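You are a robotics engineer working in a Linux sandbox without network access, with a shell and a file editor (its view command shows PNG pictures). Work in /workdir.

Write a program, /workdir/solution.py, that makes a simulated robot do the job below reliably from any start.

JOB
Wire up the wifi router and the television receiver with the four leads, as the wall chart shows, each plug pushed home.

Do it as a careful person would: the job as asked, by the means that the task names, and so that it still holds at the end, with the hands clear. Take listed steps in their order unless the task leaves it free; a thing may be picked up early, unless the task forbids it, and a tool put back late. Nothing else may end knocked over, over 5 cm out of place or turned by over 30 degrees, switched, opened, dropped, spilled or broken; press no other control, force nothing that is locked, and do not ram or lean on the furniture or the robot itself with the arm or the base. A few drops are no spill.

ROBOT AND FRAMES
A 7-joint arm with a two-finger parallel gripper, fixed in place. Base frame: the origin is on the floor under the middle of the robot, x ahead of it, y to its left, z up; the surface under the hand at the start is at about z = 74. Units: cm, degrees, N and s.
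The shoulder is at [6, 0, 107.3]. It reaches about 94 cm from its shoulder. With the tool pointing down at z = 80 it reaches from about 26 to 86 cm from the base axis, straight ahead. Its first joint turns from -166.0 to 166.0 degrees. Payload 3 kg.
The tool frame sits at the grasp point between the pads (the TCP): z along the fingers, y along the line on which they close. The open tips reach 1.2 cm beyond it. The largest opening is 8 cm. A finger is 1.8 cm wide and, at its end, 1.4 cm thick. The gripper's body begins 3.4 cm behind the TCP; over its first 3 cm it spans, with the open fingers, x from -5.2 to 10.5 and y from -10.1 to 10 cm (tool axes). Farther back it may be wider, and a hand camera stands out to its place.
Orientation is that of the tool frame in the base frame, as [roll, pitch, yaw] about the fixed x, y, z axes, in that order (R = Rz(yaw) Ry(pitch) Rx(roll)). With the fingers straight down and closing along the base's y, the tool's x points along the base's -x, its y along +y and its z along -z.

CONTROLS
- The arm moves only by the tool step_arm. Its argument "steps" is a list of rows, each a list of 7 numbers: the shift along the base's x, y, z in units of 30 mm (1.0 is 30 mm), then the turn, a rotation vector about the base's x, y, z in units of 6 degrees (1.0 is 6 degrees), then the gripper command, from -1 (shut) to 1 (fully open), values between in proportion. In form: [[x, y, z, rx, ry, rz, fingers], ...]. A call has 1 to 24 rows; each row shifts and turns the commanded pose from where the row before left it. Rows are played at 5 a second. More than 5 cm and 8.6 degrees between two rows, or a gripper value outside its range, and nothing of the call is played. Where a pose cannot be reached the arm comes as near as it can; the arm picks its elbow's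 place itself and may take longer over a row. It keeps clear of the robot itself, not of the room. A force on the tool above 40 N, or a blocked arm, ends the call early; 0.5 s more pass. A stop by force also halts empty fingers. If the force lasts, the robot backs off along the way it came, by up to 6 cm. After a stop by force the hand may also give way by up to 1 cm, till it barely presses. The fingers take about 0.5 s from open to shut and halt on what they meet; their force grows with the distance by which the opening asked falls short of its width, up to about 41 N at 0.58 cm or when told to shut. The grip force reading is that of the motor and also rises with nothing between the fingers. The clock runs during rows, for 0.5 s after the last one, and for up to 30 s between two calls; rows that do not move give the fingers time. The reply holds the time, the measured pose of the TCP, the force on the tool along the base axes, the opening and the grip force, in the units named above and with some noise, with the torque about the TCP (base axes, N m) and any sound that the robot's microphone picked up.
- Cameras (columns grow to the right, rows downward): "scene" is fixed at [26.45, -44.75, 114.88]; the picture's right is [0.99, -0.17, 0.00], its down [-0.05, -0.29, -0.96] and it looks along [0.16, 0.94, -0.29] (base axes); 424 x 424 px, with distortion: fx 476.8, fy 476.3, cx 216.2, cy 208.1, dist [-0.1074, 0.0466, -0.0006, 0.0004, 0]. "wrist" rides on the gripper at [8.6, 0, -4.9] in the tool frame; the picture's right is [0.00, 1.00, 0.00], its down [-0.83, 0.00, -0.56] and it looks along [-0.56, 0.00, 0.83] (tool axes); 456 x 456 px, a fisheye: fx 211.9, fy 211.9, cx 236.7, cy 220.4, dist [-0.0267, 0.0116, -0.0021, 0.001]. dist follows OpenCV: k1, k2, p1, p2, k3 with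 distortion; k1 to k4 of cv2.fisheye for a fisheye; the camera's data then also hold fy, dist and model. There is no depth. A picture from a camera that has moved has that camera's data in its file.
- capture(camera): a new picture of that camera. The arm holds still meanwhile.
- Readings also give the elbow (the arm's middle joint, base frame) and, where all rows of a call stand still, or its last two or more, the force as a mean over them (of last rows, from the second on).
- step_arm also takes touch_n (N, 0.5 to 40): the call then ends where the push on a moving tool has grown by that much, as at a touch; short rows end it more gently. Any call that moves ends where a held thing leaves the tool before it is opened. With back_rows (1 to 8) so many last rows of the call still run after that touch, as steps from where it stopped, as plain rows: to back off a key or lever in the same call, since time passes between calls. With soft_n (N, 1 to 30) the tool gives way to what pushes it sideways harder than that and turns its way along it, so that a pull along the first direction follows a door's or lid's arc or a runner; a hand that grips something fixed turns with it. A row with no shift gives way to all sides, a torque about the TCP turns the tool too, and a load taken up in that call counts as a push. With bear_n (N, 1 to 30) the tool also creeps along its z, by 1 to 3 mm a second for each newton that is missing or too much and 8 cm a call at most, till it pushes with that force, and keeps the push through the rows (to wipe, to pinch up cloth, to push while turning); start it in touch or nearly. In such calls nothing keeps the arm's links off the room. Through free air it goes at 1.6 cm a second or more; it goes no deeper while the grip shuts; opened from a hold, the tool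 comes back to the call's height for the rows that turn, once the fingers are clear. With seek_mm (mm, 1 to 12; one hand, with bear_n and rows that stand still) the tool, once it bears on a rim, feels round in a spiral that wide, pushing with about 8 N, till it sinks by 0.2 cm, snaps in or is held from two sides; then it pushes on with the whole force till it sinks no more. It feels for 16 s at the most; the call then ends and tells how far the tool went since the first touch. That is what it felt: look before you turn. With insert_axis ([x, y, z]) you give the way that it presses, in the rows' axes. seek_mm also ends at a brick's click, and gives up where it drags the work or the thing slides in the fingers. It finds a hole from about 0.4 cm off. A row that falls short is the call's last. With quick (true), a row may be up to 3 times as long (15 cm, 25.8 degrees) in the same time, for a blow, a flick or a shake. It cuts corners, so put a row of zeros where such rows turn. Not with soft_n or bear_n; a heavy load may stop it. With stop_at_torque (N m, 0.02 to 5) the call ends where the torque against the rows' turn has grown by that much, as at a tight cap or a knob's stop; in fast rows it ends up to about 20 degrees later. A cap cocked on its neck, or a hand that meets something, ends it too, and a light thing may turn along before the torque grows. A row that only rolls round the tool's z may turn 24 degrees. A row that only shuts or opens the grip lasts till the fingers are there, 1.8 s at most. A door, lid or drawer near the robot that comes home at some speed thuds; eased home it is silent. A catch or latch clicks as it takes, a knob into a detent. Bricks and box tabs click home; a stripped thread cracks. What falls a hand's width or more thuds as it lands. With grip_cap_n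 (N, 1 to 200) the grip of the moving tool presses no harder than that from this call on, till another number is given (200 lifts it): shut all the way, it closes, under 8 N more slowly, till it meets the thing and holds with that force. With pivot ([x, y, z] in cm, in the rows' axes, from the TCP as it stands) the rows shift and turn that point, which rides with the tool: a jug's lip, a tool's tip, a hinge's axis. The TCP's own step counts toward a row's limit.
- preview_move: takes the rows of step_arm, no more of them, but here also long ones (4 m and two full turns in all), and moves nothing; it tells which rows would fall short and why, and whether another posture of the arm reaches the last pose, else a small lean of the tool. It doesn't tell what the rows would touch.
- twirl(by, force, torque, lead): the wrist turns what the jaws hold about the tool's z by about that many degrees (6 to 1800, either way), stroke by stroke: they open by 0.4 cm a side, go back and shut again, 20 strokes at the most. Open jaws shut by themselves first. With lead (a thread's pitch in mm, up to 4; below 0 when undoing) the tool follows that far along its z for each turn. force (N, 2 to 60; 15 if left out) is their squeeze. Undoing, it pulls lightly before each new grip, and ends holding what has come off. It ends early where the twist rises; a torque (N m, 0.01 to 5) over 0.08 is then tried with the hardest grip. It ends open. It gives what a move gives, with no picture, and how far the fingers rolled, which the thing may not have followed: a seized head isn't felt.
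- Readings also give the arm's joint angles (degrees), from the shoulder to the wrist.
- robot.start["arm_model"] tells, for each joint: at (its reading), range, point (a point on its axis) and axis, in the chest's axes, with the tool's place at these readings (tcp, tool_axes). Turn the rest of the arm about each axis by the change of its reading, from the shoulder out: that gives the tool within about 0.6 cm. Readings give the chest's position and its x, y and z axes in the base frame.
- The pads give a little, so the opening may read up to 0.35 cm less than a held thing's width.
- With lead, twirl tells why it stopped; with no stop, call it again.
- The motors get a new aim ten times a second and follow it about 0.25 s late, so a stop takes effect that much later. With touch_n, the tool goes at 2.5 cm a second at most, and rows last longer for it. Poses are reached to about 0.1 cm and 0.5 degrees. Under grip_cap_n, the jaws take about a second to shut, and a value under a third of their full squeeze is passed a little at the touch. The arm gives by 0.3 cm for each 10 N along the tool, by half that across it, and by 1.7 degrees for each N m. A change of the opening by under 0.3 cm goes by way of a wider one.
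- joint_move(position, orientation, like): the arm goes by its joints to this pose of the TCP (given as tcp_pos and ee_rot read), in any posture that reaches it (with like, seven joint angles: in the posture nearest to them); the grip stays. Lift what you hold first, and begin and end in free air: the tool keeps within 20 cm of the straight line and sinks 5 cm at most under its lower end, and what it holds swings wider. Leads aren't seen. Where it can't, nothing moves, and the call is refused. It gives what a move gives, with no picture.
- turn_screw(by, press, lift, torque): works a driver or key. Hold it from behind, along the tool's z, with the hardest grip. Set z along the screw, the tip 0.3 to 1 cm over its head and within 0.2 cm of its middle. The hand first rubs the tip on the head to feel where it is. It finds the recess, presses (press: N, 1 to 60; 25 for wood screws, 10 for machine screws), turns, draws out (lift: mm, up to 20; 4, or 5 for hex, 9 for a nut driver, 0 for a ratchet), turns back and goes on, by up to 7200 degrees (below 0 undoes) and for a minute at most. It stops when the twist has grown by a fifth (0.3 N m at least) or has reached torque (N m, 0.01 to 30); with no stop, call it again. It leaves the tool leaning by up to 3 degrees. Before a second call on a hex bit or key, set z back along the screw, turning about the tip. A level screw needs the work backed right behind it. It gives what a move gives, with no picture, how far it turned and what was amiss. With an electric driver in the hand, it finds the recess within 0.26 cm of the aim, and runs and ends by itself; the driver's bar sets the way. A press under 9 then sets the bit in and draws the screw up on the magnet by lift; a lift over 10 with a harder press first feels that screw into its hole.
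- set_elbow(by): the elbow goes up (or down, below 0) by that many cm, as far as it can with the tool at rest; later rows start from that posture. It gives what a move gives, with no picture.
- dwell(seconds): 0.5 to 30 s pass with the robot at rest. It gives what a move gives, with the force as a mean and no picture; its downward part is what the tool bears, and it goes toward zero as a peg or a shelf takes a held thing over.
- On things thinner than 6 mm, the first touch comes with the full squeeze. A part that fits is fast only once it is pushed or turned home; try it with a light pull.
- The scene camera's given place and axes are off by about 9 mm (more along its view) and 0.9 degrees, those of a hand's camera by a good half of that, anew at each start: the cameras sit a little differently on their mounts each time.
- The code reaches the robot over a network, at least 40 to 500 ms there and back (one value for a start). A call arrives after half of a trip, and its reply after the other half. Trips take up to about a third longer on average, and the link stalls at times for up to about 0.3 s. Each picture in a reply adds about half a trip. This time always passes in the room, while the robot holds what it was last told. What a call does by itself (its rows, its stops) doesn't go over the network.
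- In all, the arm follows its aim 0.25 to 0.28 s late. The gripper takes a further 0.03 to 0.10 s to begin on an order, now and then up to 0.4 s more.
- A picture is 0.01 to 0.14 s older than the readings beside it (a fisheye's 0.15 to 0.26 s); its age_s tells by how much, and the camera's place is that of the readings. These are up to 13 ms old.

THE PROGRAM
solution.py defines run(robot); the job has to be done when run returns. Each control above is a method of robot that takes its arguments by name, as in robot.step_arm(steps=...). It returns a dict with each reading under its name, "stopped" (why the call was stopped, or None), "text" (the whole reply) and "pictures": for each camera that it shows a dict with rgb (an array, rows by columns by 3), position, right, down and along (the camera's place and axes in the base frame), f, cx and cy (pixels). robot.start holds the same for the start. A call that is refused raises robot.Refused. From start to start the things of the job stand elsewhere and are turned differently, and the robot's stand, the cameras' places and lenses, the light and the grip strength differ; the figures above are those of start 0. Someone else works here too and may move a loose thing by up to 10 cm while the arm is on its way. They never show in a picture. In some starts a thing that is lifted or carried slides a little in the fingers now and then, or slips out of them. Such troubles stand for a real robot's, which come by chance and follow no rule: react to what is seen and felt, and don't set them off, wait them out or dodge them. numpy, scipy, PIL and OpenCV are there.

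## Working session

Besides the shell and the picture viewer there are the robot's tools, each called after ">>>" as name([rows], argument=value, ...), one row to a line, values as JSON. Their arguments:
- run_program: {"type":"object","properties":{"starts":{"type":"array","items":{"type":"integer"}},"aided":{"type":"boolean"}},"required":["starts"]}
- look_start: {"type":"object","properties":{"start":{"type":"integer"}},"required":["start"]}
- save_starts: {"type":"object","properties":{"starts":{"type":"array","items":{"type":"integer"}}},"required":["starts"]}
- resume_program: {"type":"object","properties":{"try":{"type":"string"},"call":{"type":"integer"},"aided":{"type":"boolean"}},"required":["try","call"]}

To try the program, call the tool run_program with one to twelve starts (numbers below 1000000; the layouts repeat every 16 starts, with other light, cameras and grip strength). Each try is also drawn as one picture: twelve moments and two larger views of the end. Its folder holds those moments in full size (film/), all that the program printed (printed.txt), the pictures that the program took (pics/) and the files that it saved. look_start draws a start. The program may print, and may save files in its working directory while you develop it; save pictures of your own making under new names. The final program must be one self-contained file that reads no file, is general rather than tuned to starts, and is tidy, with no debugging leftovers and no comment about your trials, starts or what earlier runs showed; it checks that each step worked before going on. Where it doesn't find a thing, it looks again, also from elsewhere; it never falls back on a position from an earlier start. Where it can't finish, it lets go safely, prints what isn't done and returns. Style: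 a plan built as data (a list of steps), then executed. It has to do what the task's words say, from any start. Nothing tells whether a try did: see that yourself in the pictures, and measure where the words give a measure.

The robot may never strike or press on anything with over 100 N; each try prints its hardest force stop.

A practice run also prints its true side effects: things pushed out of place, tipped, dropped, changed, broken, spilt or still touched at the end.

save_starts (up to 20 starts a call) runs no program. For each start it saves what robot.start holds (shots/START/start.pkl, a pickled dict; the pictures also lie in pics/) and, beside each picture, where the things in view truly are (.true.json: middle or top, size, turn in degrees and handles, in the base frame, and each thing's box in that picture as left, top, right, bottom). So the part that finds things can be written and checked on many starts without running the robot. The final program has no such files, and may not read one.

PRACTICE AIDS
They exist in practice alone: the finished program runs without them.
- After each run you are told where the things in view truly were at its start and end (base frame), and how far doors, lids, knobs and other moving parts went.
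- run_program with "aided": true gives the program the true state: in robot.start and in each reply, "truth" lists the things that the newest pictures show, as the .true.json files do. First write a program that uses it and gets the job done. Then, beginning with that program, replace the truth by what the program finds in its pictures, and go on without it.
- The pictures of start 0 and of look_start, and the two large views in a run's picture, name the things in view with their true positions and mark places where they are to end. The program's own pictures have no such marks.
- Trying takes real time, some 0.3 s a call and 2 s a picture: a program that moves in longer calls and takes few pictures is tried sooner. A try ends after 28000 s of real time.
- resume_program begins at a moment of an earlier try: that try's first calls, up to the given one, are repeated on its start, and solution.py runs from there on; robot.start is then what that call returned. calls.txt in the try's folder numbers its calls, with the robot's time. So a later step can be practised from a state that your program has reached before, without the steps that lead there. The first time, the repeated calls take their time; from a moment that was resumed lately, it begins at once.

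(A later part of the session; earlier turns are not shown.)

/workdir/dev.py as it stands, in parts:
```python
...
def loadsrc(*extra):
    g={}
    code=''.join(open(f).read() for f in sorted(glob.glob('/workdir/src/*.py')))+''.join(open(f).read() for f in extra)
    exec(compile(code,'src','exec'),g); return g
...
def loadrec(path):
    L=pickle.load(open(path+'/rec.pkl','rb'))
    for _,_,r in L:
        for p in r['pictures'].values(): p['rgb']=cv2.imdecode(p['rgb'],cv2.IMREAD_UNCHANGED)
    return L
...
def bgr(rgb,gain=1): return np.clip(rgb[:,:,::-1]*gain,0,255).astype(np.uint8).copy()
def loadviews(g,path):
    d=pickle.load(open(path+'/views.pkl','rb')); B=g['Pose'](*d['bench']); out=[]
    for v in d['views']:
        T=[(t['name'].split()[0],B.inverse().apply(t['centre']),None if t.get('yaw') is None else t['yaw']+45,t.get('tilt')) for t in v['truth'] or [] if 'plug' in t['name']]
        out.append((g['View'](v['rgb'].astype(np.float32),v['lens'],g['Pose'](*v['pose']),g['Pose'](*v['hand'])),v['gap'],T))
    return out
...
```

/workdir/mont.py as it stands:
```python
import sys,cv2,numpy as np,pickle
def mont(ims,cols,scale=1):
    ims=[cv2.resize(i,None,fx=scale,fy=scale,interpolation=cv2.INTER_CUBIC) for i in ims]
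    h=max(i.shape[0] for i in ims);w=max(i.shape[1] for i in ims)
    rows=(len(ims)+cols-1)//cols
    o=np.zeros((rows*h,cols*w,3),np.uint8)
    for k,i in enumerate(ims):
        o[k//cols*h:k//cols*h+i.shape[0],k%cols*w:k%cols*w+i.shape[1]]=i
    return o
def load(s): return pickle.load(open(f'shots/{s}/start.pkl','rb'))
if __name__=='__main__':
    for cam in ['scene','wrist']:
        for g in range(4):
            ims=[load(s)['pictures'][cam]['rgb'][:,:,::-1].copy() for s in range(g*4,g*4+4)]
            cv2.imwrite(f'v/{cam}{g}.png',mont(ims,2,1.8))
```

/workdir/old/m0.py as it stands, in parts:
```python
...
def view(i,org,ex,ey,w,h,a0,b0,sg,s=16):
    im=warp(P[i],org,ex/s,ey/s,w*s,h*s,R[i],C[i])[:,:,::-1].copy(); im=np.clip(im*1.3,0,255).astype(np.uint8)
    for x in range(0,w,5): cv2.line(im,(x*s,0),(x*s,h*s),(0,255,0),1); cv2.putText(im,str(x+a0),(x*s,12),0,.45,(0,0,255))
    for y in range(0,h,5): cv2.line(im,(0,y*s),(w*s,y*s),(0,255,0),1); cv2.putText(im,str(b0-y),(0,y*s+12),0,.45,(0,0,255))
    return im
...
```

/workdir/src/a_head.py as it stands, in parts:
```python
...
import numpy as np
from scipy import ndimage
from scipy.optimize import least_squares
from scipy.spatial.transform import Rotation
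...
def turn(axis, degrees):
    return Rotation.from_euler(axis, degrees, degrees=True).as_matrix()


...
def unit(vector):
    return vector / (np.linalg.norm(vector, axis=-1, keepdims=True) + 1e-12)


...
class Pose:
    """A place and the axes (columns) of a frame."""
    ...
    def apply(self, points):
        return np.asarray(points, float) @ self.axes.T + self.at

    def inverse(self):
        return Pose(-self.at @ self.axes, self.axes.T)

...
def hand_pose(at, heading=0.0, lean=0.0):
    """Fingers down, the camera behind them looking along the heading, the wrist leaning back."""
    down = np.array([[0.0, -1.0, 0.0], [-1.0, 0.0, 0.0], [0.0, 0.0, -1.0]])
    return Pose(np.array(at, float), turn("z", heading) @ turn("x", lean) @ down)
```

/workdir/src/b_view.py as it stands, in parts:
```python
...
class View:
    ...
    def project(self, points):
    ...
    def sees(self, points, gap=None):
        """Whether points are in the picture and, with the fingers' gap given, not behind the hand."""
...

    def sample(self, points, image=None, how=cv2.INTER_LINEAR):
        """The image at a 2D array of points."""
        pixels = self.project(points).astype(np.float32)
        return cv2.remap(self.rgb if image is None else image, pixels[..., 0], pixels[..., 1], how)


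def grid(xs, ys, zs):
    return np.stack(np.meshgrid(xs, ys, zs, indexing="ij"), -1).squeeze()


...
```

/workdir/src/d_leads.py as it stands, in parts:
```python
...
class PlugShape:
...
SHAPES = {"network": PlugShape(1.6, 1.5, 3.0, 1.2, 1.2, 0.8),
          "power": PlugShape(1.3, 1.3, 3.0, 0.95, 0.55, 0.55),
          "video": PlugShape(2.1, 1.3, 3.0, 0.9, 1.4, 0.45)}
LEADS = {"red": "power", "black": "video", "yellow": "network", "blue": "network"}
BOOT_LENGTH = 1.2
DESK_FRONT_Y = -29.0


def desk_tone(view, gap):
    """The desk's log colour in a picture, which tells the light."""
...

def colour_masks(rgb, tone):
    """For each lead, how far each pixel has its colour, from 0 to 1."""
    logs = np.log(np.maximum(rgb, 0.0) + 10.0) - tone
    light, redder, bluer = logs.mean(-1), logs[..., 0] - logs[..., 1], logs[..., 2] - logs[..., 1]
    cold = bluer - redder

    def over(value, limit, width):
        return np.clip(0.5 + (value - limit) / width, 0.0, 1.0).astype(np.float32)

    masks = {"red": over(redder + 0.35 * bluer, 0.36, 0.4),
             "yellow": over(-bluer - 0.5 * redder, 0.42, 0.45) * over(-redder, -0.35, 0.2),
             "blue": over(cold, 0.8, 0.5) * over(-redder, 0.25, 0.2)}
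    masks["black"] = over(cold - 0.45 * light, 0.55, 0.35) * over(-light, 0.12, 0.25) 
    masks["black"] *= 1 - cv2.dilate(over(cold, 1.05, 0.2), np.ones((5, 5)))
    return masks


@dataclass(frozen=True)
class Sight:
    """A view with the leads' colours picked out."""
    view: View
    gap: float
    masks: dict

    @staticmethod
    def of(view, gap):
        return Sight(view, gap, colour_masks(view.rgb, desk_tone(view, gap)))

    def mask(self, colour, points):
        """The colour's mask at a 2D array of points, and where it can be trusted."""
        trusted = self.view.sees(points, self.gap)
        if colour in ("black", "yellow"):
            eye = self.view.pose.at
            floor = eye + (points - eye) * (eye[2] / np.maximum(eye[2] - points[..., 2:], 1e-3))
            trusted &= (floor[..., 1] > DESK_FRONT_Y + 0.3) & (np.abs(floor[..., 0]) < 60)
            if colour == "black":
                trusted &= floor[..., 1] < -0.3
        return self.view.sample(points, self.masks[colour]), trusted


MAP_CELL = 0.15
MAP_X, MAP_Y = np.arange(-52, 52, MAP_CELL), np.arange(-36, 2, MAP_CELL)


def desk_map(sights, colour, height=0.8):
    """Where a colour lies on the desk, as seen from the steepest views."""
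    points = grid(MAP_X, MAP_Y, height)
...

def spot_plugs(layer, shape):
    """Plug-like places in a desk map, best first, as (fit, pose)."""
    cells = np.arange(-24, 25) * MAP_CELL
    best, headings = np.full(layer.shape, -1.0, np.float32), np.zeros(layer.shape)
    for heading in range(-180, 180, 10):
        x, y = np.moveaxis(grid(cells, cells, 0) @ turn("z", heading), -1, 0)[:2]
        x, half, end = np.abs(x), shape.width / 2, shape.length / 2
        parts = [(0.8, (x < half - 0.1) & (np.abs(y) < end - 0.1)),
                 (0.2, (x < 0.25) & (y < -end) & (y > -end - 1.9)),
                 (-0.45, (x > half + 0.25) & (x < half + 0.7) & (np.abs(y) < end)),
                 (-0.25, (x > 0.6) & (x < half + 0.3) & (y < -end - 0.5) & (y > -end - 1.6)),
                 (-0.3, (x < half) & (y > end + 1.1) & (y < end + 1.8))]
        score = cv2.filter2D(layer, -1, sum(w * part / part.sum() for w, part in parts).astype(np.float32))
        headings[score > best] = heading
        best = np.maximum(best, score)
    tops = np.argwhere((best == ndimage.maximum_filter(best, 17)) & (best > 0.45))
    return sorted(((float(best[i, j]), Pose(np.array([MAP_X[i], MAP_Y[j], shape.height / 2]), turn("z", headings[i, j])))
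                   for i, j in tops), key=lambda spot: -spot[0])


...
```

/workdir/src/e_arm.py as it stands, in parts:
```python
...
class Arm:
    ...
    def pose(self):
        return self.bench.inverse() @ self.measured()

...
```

View /workdir/v/a.png

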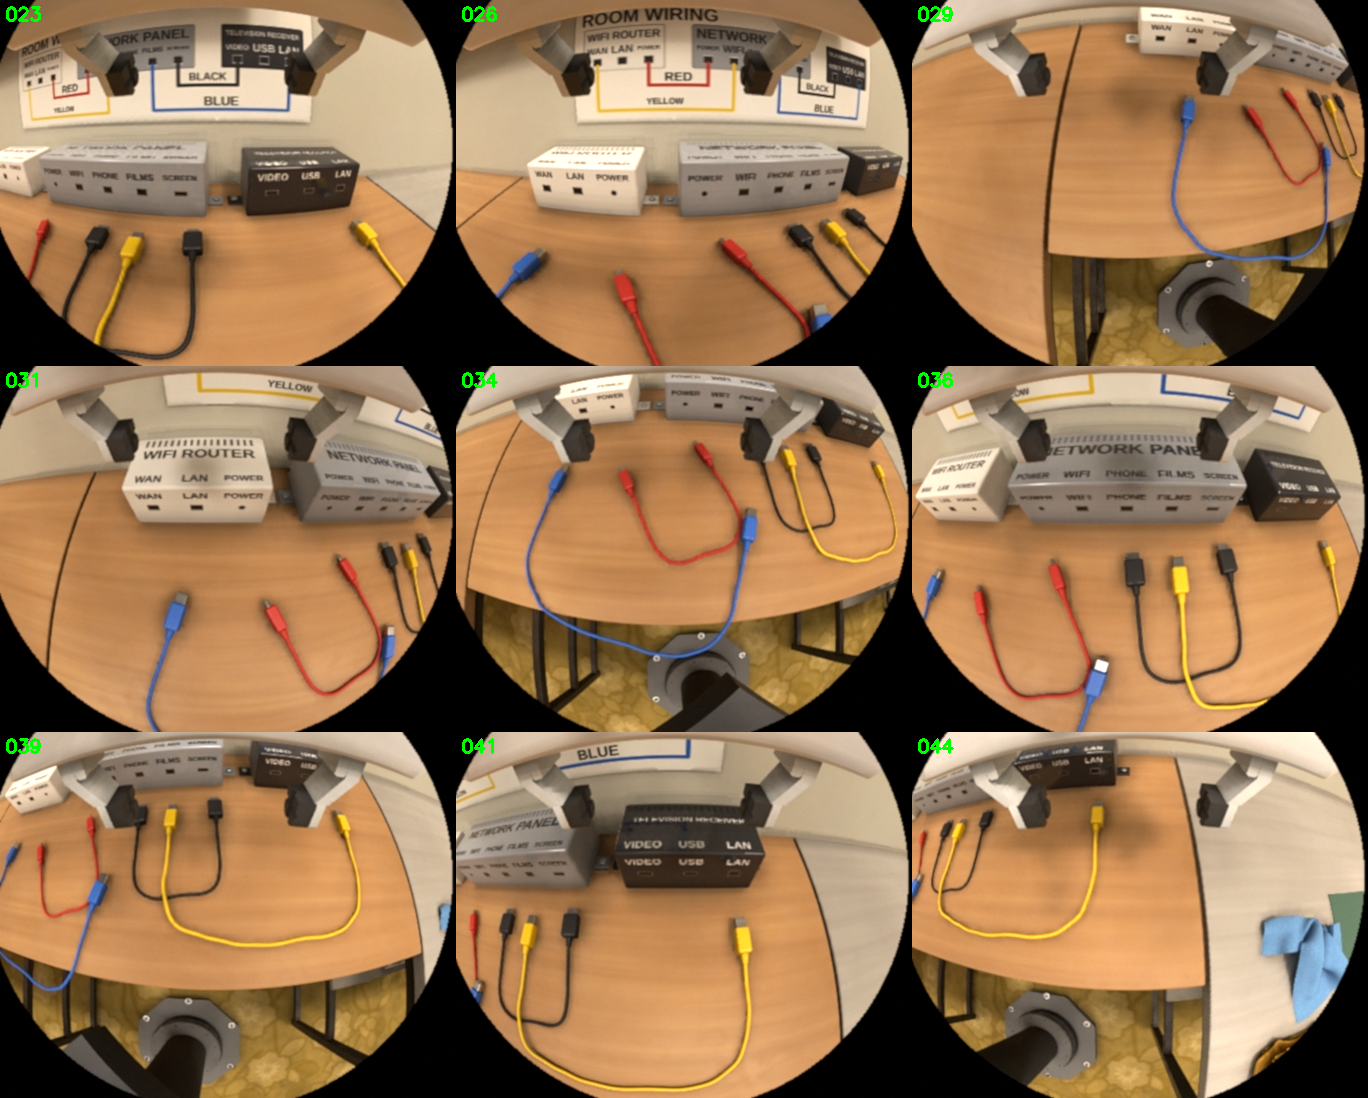

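```bash
cd /workdir && cat > t_col.py <<'EOF'
from dev import *
g=loadsrc(); globals().update(g)
ims=[]
for s,k in [(8,12),(10,14),(1,12),(6,14),(7,14),(14,12),(11,14),(15,14),(9,16),(13,16),(12,12),(2,15)]:
    V=loadviews(g,f'runs/008_start{s}'); v,gap,T=V[k]
    S=Sight.of(v,gap); im=bgr(v.rgb)*0.45
    for c,col in dict(red=(0,0,255),yellow=(0,255,255),blue=(255,80,0),black=(255,0,255)).items():
        m=S.masks[c][...,None]; im=im*(1-m)+m*np.array(col)
    ims.append(im.astype(np.uint8)[::-1,::-1][130:])
cv2.imwrite('v/a.png',mont(ims,4))
EOF
python t_col.py
```

```text
(no output)
```

View /workdir/v/a.png

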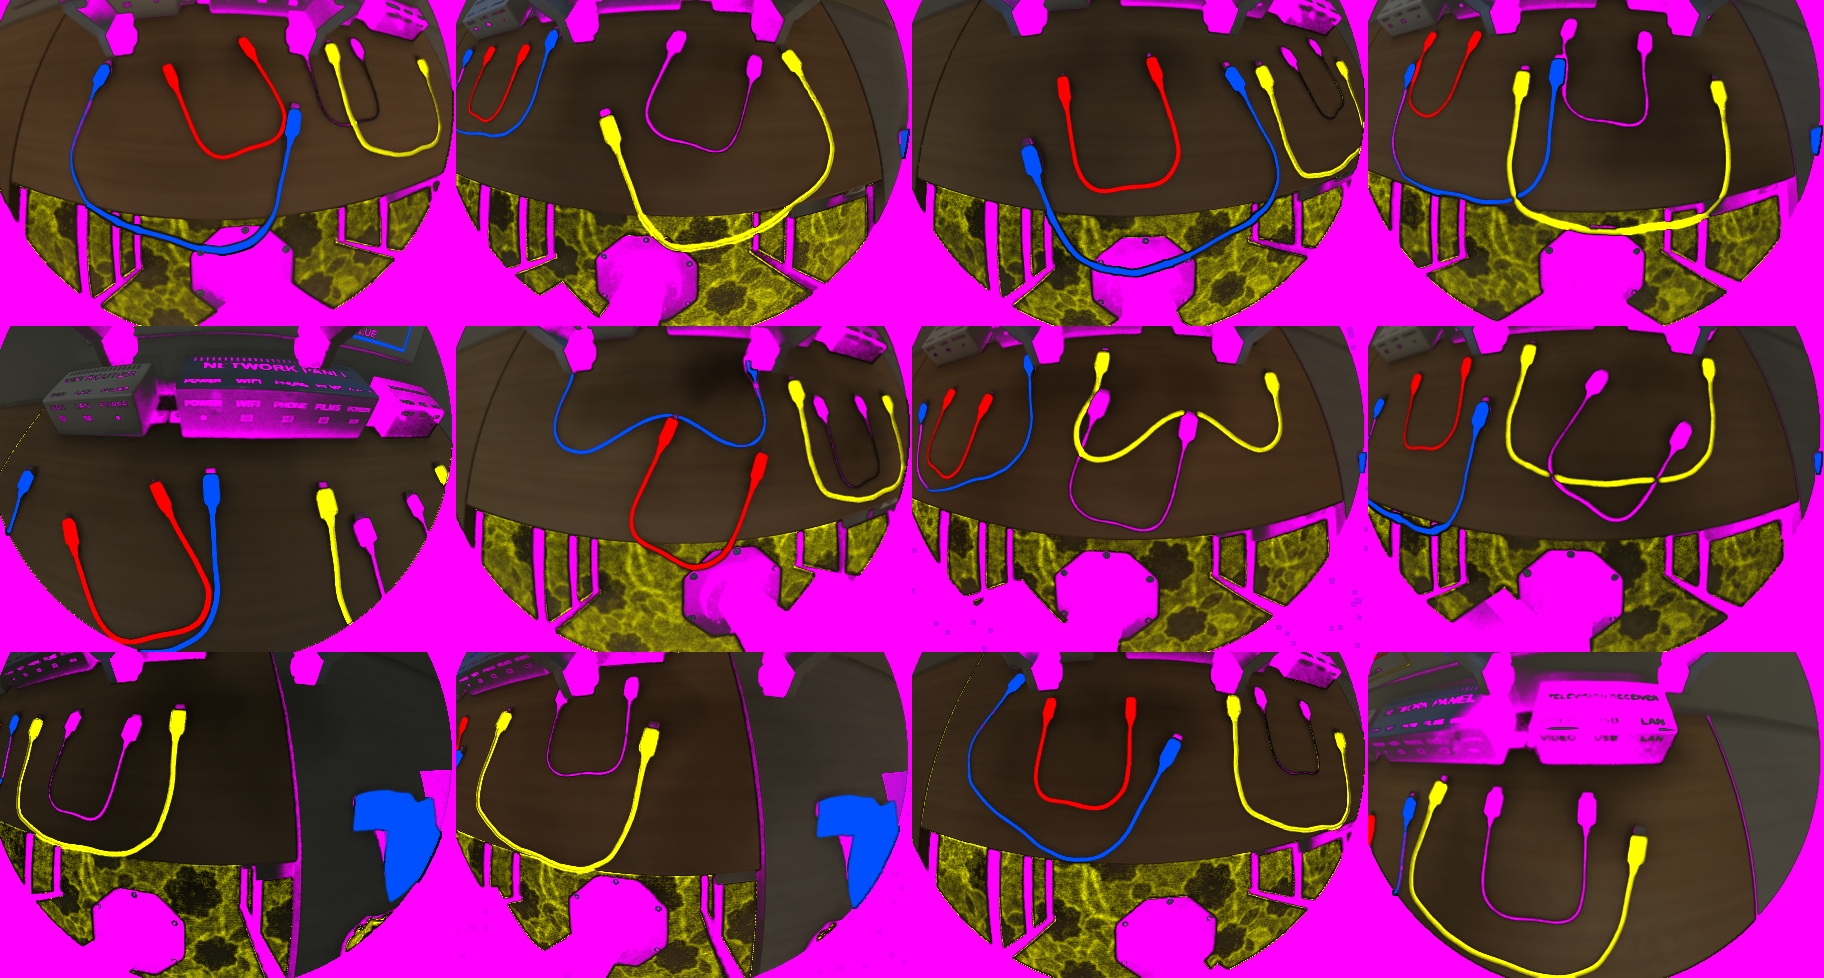

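```bash
cd /workdir && python - <<'EOF'
import re
s=open('src/b_view.py').read()
s=s.replace('''    def sample(self, points''','''    def rays(self):
        """The direction of each pixel of a fisheye picture."""
        rows, columns = np.indices(self.rgb.shape[:2])
        flat = np.dstack([(columns - self.lens["cx"]) / self.lens["f"],
                          (rows - self.lens["cy"]) / (self.lens["fy"] or self.lens["f"])])
        angles = np.linspace(0.0, 1.7, 200)
        radii = angles * np.polyval([*self.lens["dist"][3::-1], 1.0], angles ** 2)
        angle = np.interp(np.linalg.norm(flat, axis=-1, keepdims=True), radii, angles)
        return np.dstack([unit(flat) * np.sin(angle), np.cos(angle)]) @ self.pose.axes.T

    def sample(self, points''')
open('src/b_view.py','w').write(s)
s=open('src/d_leads.py').read()
a=s.index('def colour_masks'); b=s.index('def spot_plugs')
s=s[:a]+'''def over(value, limit, width):
    """A soft step from 0 to 1."""
    return np.clip(0.5 + (value - limit) / width, 0.0, 1.0).astype(np.float32)


@dataclass(frozen=True)
class Sight:
    """A view with, for each lead, how far each pixel has its colour and whether that can be trusted."""
    view: View
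    gap: float
    masks: dict
    trust: dict

    @staticmethod
    def of(view, gap):
        logs = np.log(view.rgb + 10.0) - desk_tone(view, gap)
        light, redder, bluer = logs.mean(-1), logs[..., 0] - logs[..., 1], logs[..., 2] - logs[..., 1]
        cold = bluer - redder
        eye, rays = view.pose.at, view.rays()
        behind = eye + rays * (eye[2] / np.maximum(-rays[..., 2:], 1e-3))
        on_desk = behind[..., 1] > DESK_FRONT_Y + 0.3
        masks = {"red": over(redder + 0.35 * bluer, 0.36, 0.4),
                 "yellow": over(-bluer - 0.5 * redder, 0.42, 0.45) * over(-redder, -0.35, 0.2),
                 "blue": over(cold, 0.8, 0.5) * over(-redder, 0.25, 0.2),
                 "black": over(cold - 0.45 * light, 0.55, 0.35) * over(-light, 0.12, 0.25)}
        masks["yellow"] *= np.maximum(on_desk, over(logs[..., 1], 0.05, 0.3))
        masks["black"] *= 1 - cv2.dilate(over(cold, 1.05, 0.2), np.ones((5, 5)))
        clear = view.sees(eye + 20.0 * rays, gap)
        trust = {colour: clear.astype(np.float32) for colour in LEADS}
        trust["black"] *= on_desk & (behind[..., 1] < -0.3) & (np.abs(behind[..., 0]) < DESK_HALF_X - 1)
        return Sight(view, gap, masks, trust)

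    def mask(self, colour, points):
        """The colour's mask at a 2D array of points, and where it can be trusted."""
        both = self.view.sample(points, np.dstack([self.masks[colour], self.trust[colour]]))
        return both[..., 0], both[..., 1] > 0.99


MAP_CELL = 0.2
MAP_X, MAP_Y = np.arange(-52, 52, MAP_CELL), np.arange(-40, 0, MAP_CELL)
LEVELS = np.arange(0.25, 4.7, 0.3)


def carve(sights):
    """For each lead, how surely each cell of the space over the desk has its colour in all pictures."""
    shape = (len(LEVELS), len(MAP_X), len(MAP_Y), len(LEADS))
    total, weight = np.full(shape, 0.03 * np.log(0.3), np.float32), np.full(shape, 0.03, np.float32)
    for sight in sights:
        masks, trust = (np.dstack([layers[colour] for colour in LEADS]) for layers in (sight.masks, sight.trust))
        bright = cv2.dilate(masks * np.float32([colour != "black" for colour in LEADS]), np.ones((3, 3)))
        hidden = np.clip(bright.sum(-1, keepdims=True) - bright, 0, 1) * (1 - masks)
        trust = trust * (1 - 0.9 * hidden)
        logs = np.log(0.06 + 0.94 * np.minimum(cv2.GaussianBlur(masks, (0, 0), 0.6) * 1.15, 1.0))
        near = slice(*np.searchsorted(MAP_X, sight.view.pose.at[0] + np.array([-30, 30])))
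        for level, height in enumerate(LEVELS):
            points = grid(MAP_X[near], MAP_Y, height).astype(np.float32)
            pixels = sight.view.project(points).astype(np.float32)
            nearness = np.minimum(500.0 / ((points - sight.view.pose.at) ** 2).sum(-1, keepdims=True), 1.0) ** 2
            share = cv2.remap(trust, pixels, None, cv2.INTER_LINEAR) * nearness.astype(np.float32)
            total[level, near] += share * cv2.remap(logs, pixels, None, cv2.INTER_LINEAR)
            weight[level, near] += share
    volumes = np.exp(total / weight) * (1 - 0.02 * LEVELS.astype(np.float32))[:, None, None, None]
    return dict(zip(LEADS, np.moveaxis(volumes, -1, 0)))


def map_cells(points):
    return (np.asarray(points)[..., :2] - [MAP_X[0], MAP_Y[0]]) / MAP_CELL


def resample(line, step):
    along = np.r_[0.0, np.cumsum(np.linalg.norm(np.diff(line, axis=0), axis=1))]
    places = np.linspace(0.0, along[-1], max(int(round(along[-1] / step)), 1) + 1)
    return np.stack([np.interp(places, along, values) for values in line.T], 1)


def trace_cable(volume, start, end):
    """The centre line of a cable between two points, and how well it shows along it."""
    layer = volume.max(0)
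    cost = 1.0 / (0.02 + (0.5 * layer + 0.5 * ndimage.gaussian_filter(layer, 1.0)) ** 3)
    index = np.arange(cost.size).reshape(cost.shape)
    first = np.concatenate([index[1:-1, 1:-1].ravel()] * 4)
    second = np.concatenate([np.roll(index, step, (0, 1))[1:-1, 1:-1].ravel() for step in ((1, 0), (0, 1), (1, 1), (1, -1))])
    lengths = np.repeat([1.0, 1.0, 2 ** 0.5, 2 ** 0.5], len(first) // 4) * (cost.flat[first] + cost.flat[second])
    source, node = (index[tuple(np.clip(np.round(map_cells(p)).astype(int), 2, np.subtract(cost.shape, 3)))]
                    for p in (start, end))
    graph = sparse.csr_matrix((lengths, (first, second)), shape=(cost.size, cost.size))
    before = sparse.csgraph.dijkstra(graph, directed=False, indices=source, return_predecessors=True)[1]
    path = [node]
    while path[-1] != source:
        path.append(before[path[-1]])
    i, j = np.unravel_index(path[::-1] + [node], cost.shape)
    column = ndimage.gaussian_filter1d(volume[:, i, j], 4.0, axis=1) ** 8
    heights = ndimage.median_filter(LEVELS @ column / column.sum(0), 15, mode="nearest")
    line = ndimage.gaussian_filter1d(np.c_[MAP_X[i], MAP_Y[j], heights], 2.5, axis=0, mode="nearest")
    return resample(line, STEP), layer[i, j]


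'''+s[b:]
s=s.replace('DESK_FRONT_Y = -29.0\n','DESK_FRONT_Y, DESK_HALF_X = -29.0, 44.5\nSTEP = 0.4\n').replace('np.arange(-24, 25) * MAP_CELL','np.arange(-18, 19) * MAP_CELL').replace('maximum_filter(best, 17)','maximum_filter(best, 13)')
open('src/d_leads.py','w').write(s)
s=open('src/a_head.py').read()
s=s.replace('from scipy import ndimage\n','from scipy import ndimage, sparse\n').replace('from scipy.optimize','from scipy.sparse.csgraph import dijkstra\nfrom scipy.optimize')
open('src/a_head.py','w').write(s)
s=open('src/d_leads.py').read().replace('sparse.csgraph.dijkstra','dijkstra'); open('src/d_leads.py','w').write(s)
EOF
cat > t_trace.py <<'EOF'
from dev import *
import time
g=loadsrc(); globals().update(g)
ims=[]
COL=dict(red=(0,0,255),yellow=(0,255,255),blue=(255,120,0),black=(255,0,255))
for s in map(int,sys.argv[1:]):
    V=loadviews(g,f'runs/008_start{s}')[-7:]; t=time.time()
    S=[Sight.of(v,gap) for v,gap,T in V]; t1=time.time(); vol=carve(S); t2=time.time()
    im=sum(vol[c].max(0)[...,None]*np.array(COL[c]) for c in LEADS).clip(0,255).astype(np.uint8).transpose(1,0,2)[::-1]
    im=cv2.resize(im,None,fx=1.75,fy=1.75); px=lambda p:tuple(((map_cells(p)*[1,-1]+[.5,len(MAP_Y)-.5])*1.75).astype(int))
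    out=[]
    for c in LEADS:
        sp=spot_plugs(vol[c].max(0),SHAPES[LEADS[c]]); 
        ends=[p.apply([0,-2.7,0]) for f,p in sp[:2]]
        if len(ends)<2: out.append((c,'few',sp)); continue
        line,q=trace_cable(vol[c],*ends)
        out.append((c,[round(f,2) for f,p in sp[:4]],round(len(line)*STEP,1),round(float((q<.4).mean()),2),line[:,2].max().round(1)))
        for p in line[::2]: cv2.circle(im,px(p),1,(255,255,255) if p[2]<1 else (0,255,0),-1)
        for f,p in sp[:2]: cv2.line(im,px(p.at),px(p.apply([0,2.5,0])),(255,255,255),2)
    print(s,out,round(t1-t,1),round(t2-t1,1),round(time.time()-t2,1))
    cv2.putText(im,str(s),(5,20),0,.7,(0,255,0),2); ims.append(im)
cv2.imwrite('v/a.png',mont(ims,2))
EOF
python t_trace.py 1 2 6 7 8 10 11 13 14 15
```

```text
1 [('red', [0.83, 0.79, 0.48, 0.47], 27.6, 0.0, np.float64(0.6)), ('black', [0.77, 0.72], 28.4, 0.0, np.float64(0.6)), ('yellow', [0.81, 0.69, 0.49, 0.47], 47.2, 0.0, np.float64(1.7)), ('blue', [0.83, 0.68, 0.56, 0.55], 46.4, 0.1, np.float64(3.5))] 0.5 0.7 0.7
2 [('red', [0.81, 0.79, 0.52, 0.48], 27.6, 0.0, np.float64(0.8)), ('black', [0.81, 0.7], 24.8, 0.5, np.float64(4.1)), ('yellow', [0.8, 0.78, 0.46], 47.6, 0.0, np.float64(0.9)), ('blue', [0.83, 0.82, 0.53, 0.45], 48.4, 0.0, np.float64(1.4))] 0.4 0.7 0.8
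6 [('red', [0.8, 0.79, 0.47], 28.0, 0.0, np.float64(0.6)), ('black', [0.8, 0.7], 28.4, 0.05, np.float64(0.6)), ('yellow', [0.82, 0.78, 0.68, 0.61], 47.6, 0.0, np.float64(1.2)), ('blue', [0.78, 0.76, 0.53, 0.53], 48.4, 0.0, np.float64(1.7))] 0.4 0.7 0.8
7 [('red', [0.87, 0.75, 0.73, 0.72], 24.0, 0.0, np.float64(3.3)), ('black', [0.64, 0.61, 0.58, 0.5], 1.6, 0.0, np.float64(0.7)), ('yellow', [0.68, 0.48, 0.46, 0.46], 39.6, 0.54, np.float64(4.4)), ('blue', [0.84, 0.69, 0.66, 0.61], 34.4, 0.0, np.float64(2.1))] 0.4 0.8 0.8
8 [('red', [0.81, 0.76, 0.46], 27.2, 0.0, np.float64(0.5)), ('black', [0.8, 0.7], 17.2, 0.59, np.float64(3.6)), ('yellow', [0.8, 0.73, 0.5, 0.49], 47.6, 0.0, np.float64(0.9)), ('blue', [0.78, 0.77, 0.54, 0.54], 47.2, 0.0, np.float64(0.7))] 0.4 0.7 0.7
10 [('red', [0.84, 0.79, 0.46], 27.6, 0.0, np.float64(0.6)), ('black', [0.84, 0.77], 28.4, 0.0, np.float64(0.5)), ('yellow', [0.79, 0.75, 0.48, 0.48], 46.8, 0.0, np.float64(0.5)), ('blue', [0.78, 0.7, 0.55, 0.52], 48.0, 0.0, np.float64(0.6))] 0.4 0.8 0.9
11 [('red', [0.84, 0.81, 0.48, 0.46], 27.6, 0.0, np.float64(0.5)), ('black', [0.76, 0.74], 28.0, 0.11, np.float64(0.6)), ('yellow', [0.76, 0.71, 0.47, 0.47], 47.2, 0.03, np.float64(0.6)), ('blue', [0.81, 0.8, 0.54, 0.52], 47.6, 0.0, np.float64(0.7))] 0.4 0.6 0.7
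13 [('red', [0.82, 0.8, 0.69, 0.65], 27.6, 0.0, np.float64(0.6)), ('black', [0.75, 0.71], 27.6, 0.0, np.float64(0.5)), ('yellow', [0.78, 0.76, 0.5, 0.49], 47.6, 0.0, np.float64(0.8)), ('blue', [0.82, 0.72, 0.54, 0.52], 47.6, 0.0, np.float64(0.7))] 0.4 0.7 0.8
14 [('red', [0.81, 0.79, 0.63, 0.49], 27.2, 0.0, np.float64(0.6)), ('black', [0.8, 0.77], 28.4, 0.0, np.float64(0.6)), ('yellow', [0.8, 0.74, 0.46], 48.0, 0.0, np.float64(1.4)), ('blue', [0.81, 0.8, 0.55, 0.52], 47.6, 0.01, np.float64(0.7))] 0.4 0.7 0.8
15 [('red', [0.8, 0.8], 27.6, 0.0, np.float64(0.5)), ('black', [0.81, 0.76], 28.0, 0.02, np.float64(0.7)), ('yellow', [0.8, 0.75, 0.63, 0.57], 49.6, 0.01, np.float64(2.7)), ('blue', [0.81, 0.81, 0.69, 0.64], 48.0, 0.0, np.float64(1.1))] 0.4 0.6 0.7
```

View /workdir/v/a.png

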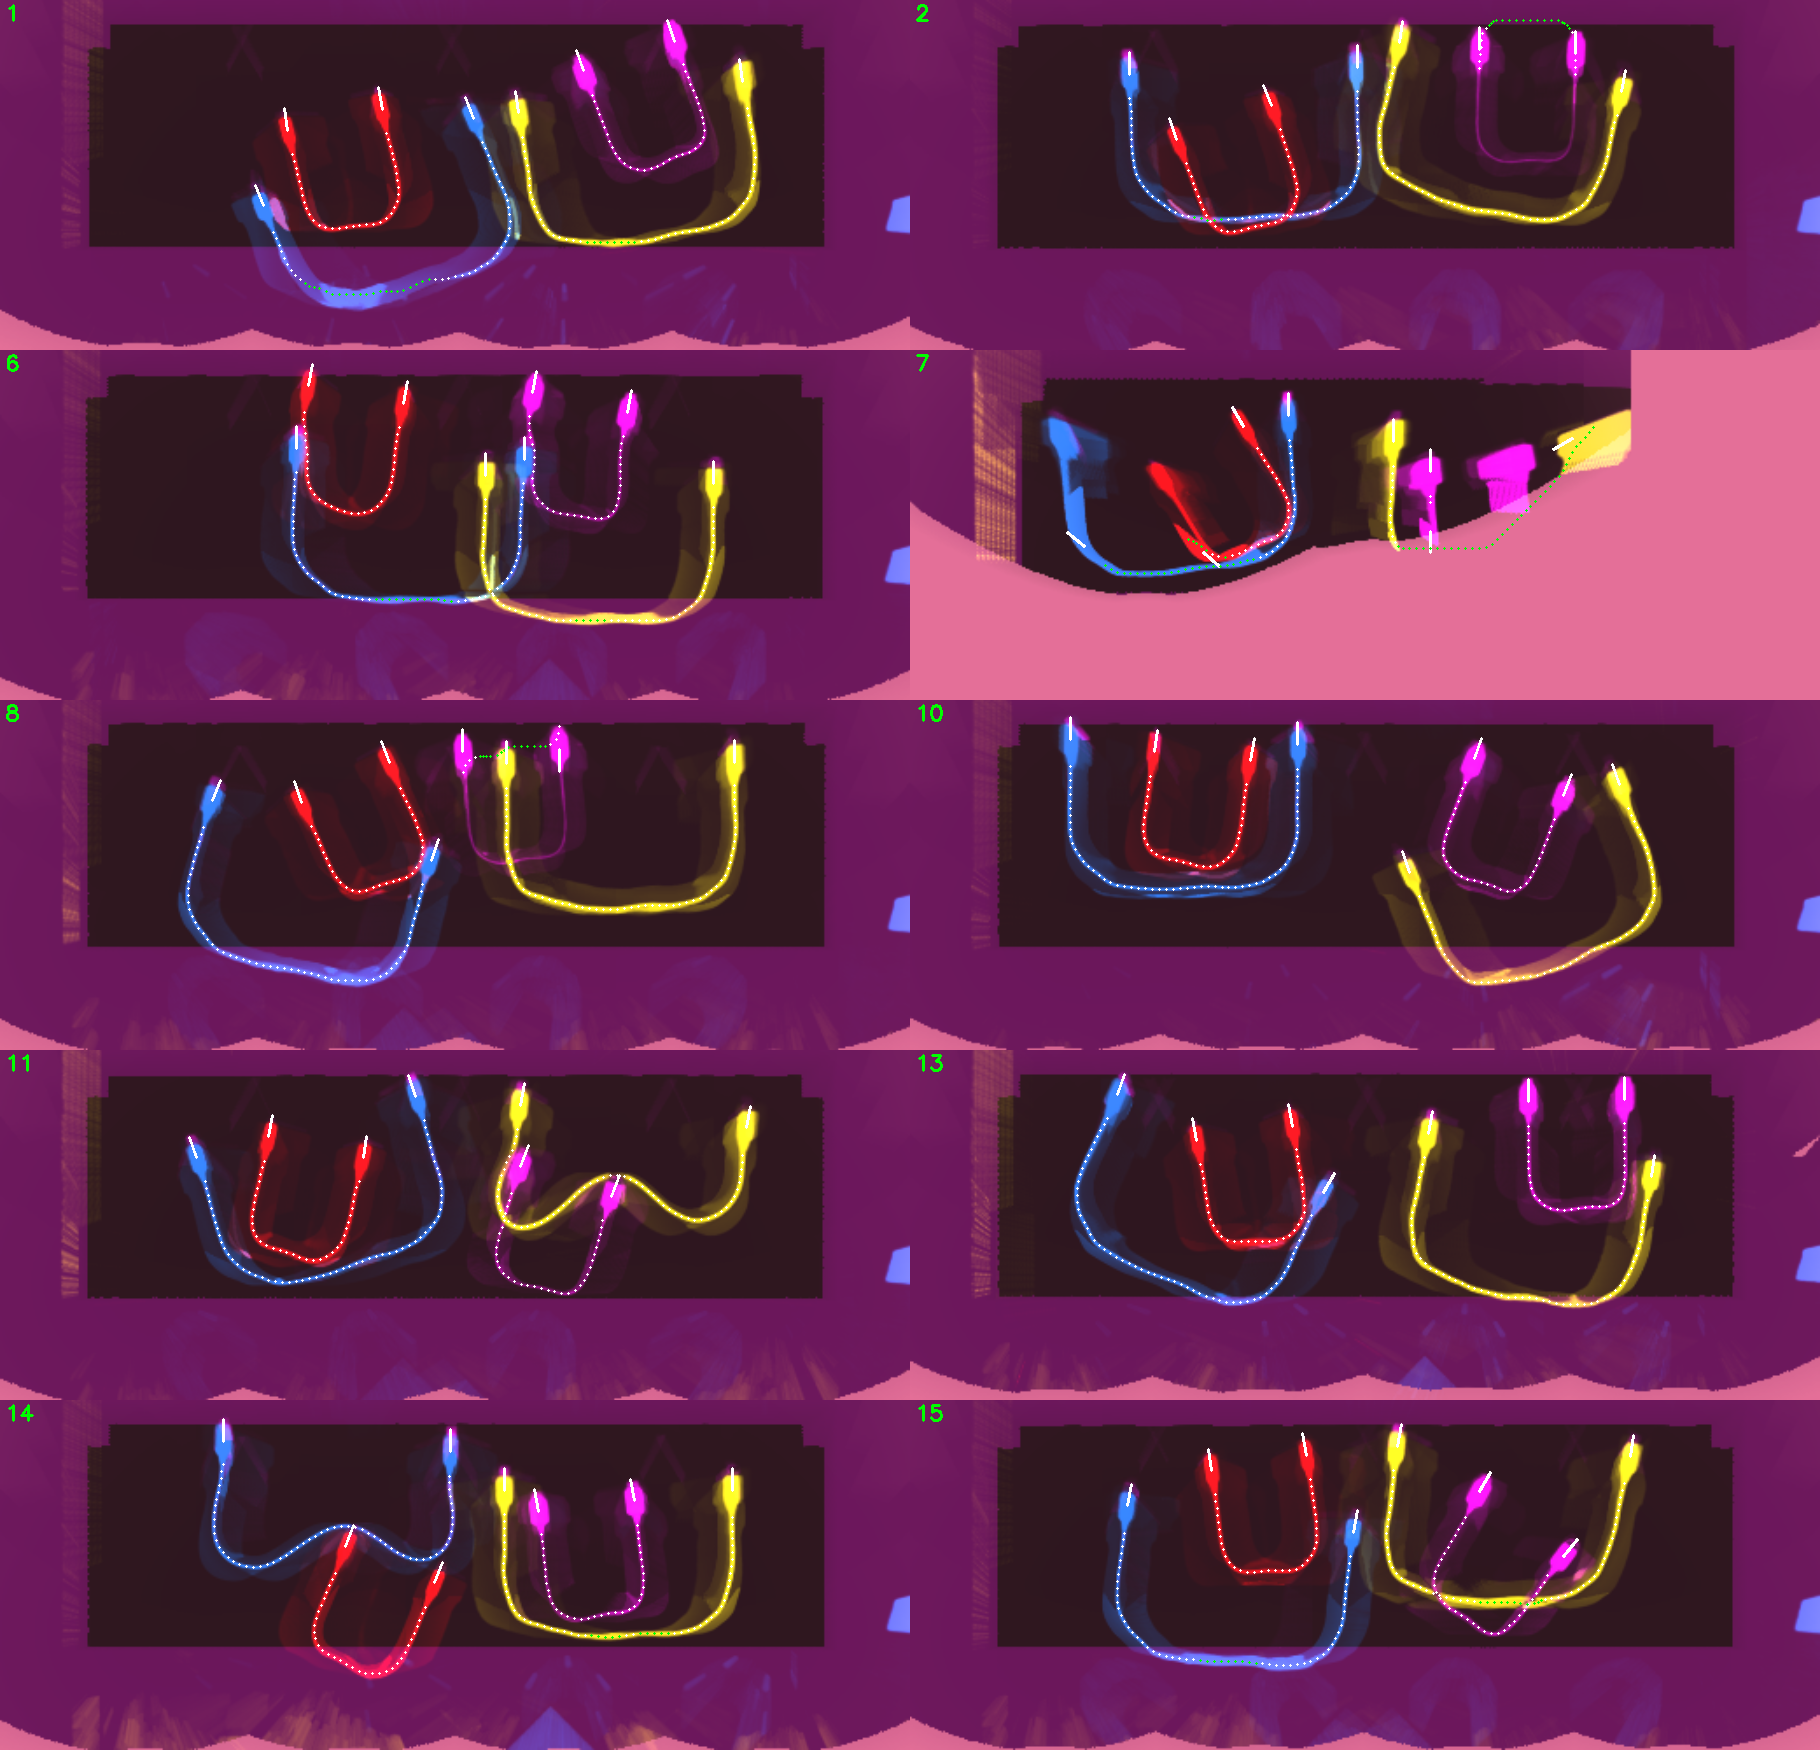

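```bash
cd /workdir && python - <<'EOF'
from dev import *
g=loadsrc(); globals().update(g)
L=loadrec('runs/008_start7'); d=pickle.load(open('runs/008_start7/views.pkl','rb')); B=Pose(*d['bench'])
print(B.at)
for n,k,r in L[-22:]:
    if n=='step_arm':
        p=B.inverse()@Pose(np.array(r['tcp_pos']),turn('xyz',r['ee_rot'])); print(len(k['steps']),p.at.round(1),np.round(Rotation.from_matrix(p.axes@hand_pose((0,0,0)).axes.T).as_euler('ZXY',degrees=True)),r['stopped'],r['joint angles'])
print(list(L[-2][2].keys())); print(L[-2][2]['text'])
for n,k,r in L:
    if n=='step_arm' and r['stopped']: print(r['text'])
EOF
```

```text
[45.72545252 37.70405307 74.02355319]
9 [26.  -7.   8.4] [ 0. 12.  0.] None [-17.3, 26.6, 28.2, 133.0, -20.0, 14.5, -18.8]
9 [ 14.1 -12.   12. ] [-35.  -0.   0.] None [-3.0, 8.6, 26.7, 146.1, -8.5, 26.5, 21.0]
11 [ 14.1 -12.1  17.1] [-0. 40.  0.] None [-62.1, 34.7, 89.1, 161.9, 37.2, -26.7, -69.8]
11 [-13.9 -12.2  17.3] [-0. 40.  0.] None [54.5, 6.6, 22.9, 162.8, 44.0, -32.7, -14.8]
11 [-25.3 -15.6  16.6] [-0. 14.  0.] None [81.2, 18.4, 1.7, 118.7, 163.5, -32.7, -129.2]
9 [-14.6  -4.   17.5] [ 1. 23.  1.] stopped in row 8: the arm was blocked (forearm on something outside); the commanded pose is now the measured one [54.3, 20.8, 13.6, 114.1, 151.3, -26.1, -136.0]
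8 [-13.9  -8.4  16.9] [ 1. 14.  1.] None [51.8, 20.4, 13.7, 115.1, 163.9, -32.7, -148.9]
9 [-12.1  -7.5  16.9] [ 1. 15.  1.] stopped in row 3: the arm was blocked; the commanded pose is now the measured one [45.3, 20.5, 18.8, 115.6, 160.3, -31.6, -148.0]
11 [-8.2 -9.7 16.6] [ 1. 12.  1.] None [36.4, 18.9, 22.2, 119.3, 163.8, -32.4, -156.0]
9 [-5.2 -7.4 16.9] [ 1. 14.  1.] stopped in row 4: the arm was blocked (forearm on something outside); the commanded pose is now the measured one [31.0, 20.1, 23.7, 116.9, 162.8, -31.6, -160.1]
16 [ 0.1 -8.9 16.4] [ 1. 11.  1.] None [20.6, 20.3, 26.7, 118.3, 164.9, -32.8, -169.3]
['stopped', 'text', 'time_s', 'tcp_pos', 'ee_rot', 'force', 'ft_torque', 'finger_gap', 'gripper_force', 'joint angles', 'elbow', 'out of reach, approached as far as the arm can', "joints allow a turn about the tool's z of", 'chest position', 'chest axes', 'hardest press of base, trunk or arm so far', 'stops so far', 'truth', 'pictures']
time_s: 50.3
tcp_pos: [39.49, 31.3, 90.44]
ee_rot: [179.4, 11.4, -133.9]
force: [0.3, 0.1, -0.3]
ft_torque: [0.04, -0.02, 0.02]
finger_gap: 8.02
gripper_force: 0.0
joint angles: [20.6, 20.3, 26.7, 118.3, 164.9, -32.8, -169.3]
elbow: [21.34, 9.98, 134.09]
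out of reach, approached as far as the arm can: row 2 (row 2: joint 5, 6 at its end (1 is at the shoulder); short by 1.1 cm and 1.0 degrees)
joints allow a turn about the tool's z of: [280.0, -40.0]
chest position: [-0.01, 0.01, 107.29]
chest axes: [[1.0, -0.0001, 0.0], [0.0001, 1.0, 0.0], [0.0, 0.0, 1.0]]
hardest press of base, trunk or arm so far: 38 N
stops so far: 3
time_s: 41.8
tcp_pos: [32.58, 45.21, 91.52]
ee_rot: [179.4, 23.3, -134.2]
force: [0.2, -0.4, 0.0]
mean force: [4.11, 1.15, 0.49]
ft_torque: [-0.02, 0.0, 0.02]
finger_gap: 8.02
gripper_force: 0.1
joint angles: [54.3, 20.8, 13.6, 114.1, 151.3, -26.1, -136.0]
elbow: [15.25, 16.4, 134.1]
joints allow a turn about the tool's z of: [260.0, -100.0]
the forearm leant on something, up to 39 N
chest position: [-0.01, 0.02, 107.29]
chest axes: [[1.0, 0.0, 0.0], [0.0, 1.0, 0.0], [0.0, 0.0, 1.0]]
hardest press of base, trunk or arm so far: 38 N
stops so far: 1
stopped in row 8: the arm was blocked (forearm on something outside); the commanded pose is now the measured one
time_s: 45.2
tcp_pos: [31.8, 40.95, 90.94]
ee_rot: [179.5, 15.1, -134.3]
force: [-0.7, 0.7, -0.1]
ft_torque: [-0.01, 0.01, -0.01]
finger_gap: 8.02
gripper_force: 0.0
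joint angles: [45.3, 20.5, 18.8, 115.6, 160.3, -31.6, -148.0]
elbow: [17.15, 14.82, 134.4]
joints allow a turn about the tool's z of: [270.0, -70.0]
the forearm leant on something, up to 21 N
chest position: [-0.01, 0.02, 107.29]
chest axes: [[1.0, 0.0, 0.0], [0.0, 1.0, 0.0], [0.0, 0.0, 1.0]]
hardest press of base, trunk or arm so far: 38 N
stops so far: 2
stopped in row 3: the arm was blocked; the commanded pose is now the measured one
time_s: 49.0
tcp_pos: [36.8, 36.15, 90.9]
ee_rot: [179.4, 14.0, -133.9]
force: [0.0, 0.3, -1.3]
ft_torque: [-0.02, 0.04, 0.01]
finger_gap: 8.02
gripper_force: 0.0
joint angles: [31.0, 20.1, 23.7, 116.9, 162.8, -31.6, -160.1]
elbow: [19.79, 11.88, 134.4]
joints allow a turn about the tool's z of: [280.0, -60.0]
the forearm leant on something, up to 30 N
chest position: [-0.01, 0.02, 107.29]
chest axes: [[1.0, 0.0, 0.0], [0.0, 1.0, 0.0], [0.0, 0.0, 1.0]]
hardest press of base, trunk or arm so far: 38 N
stops so far: 3
stopped in row 4: the arm was blocked (forearm on something outside); the commanded pose is now the measured one
```

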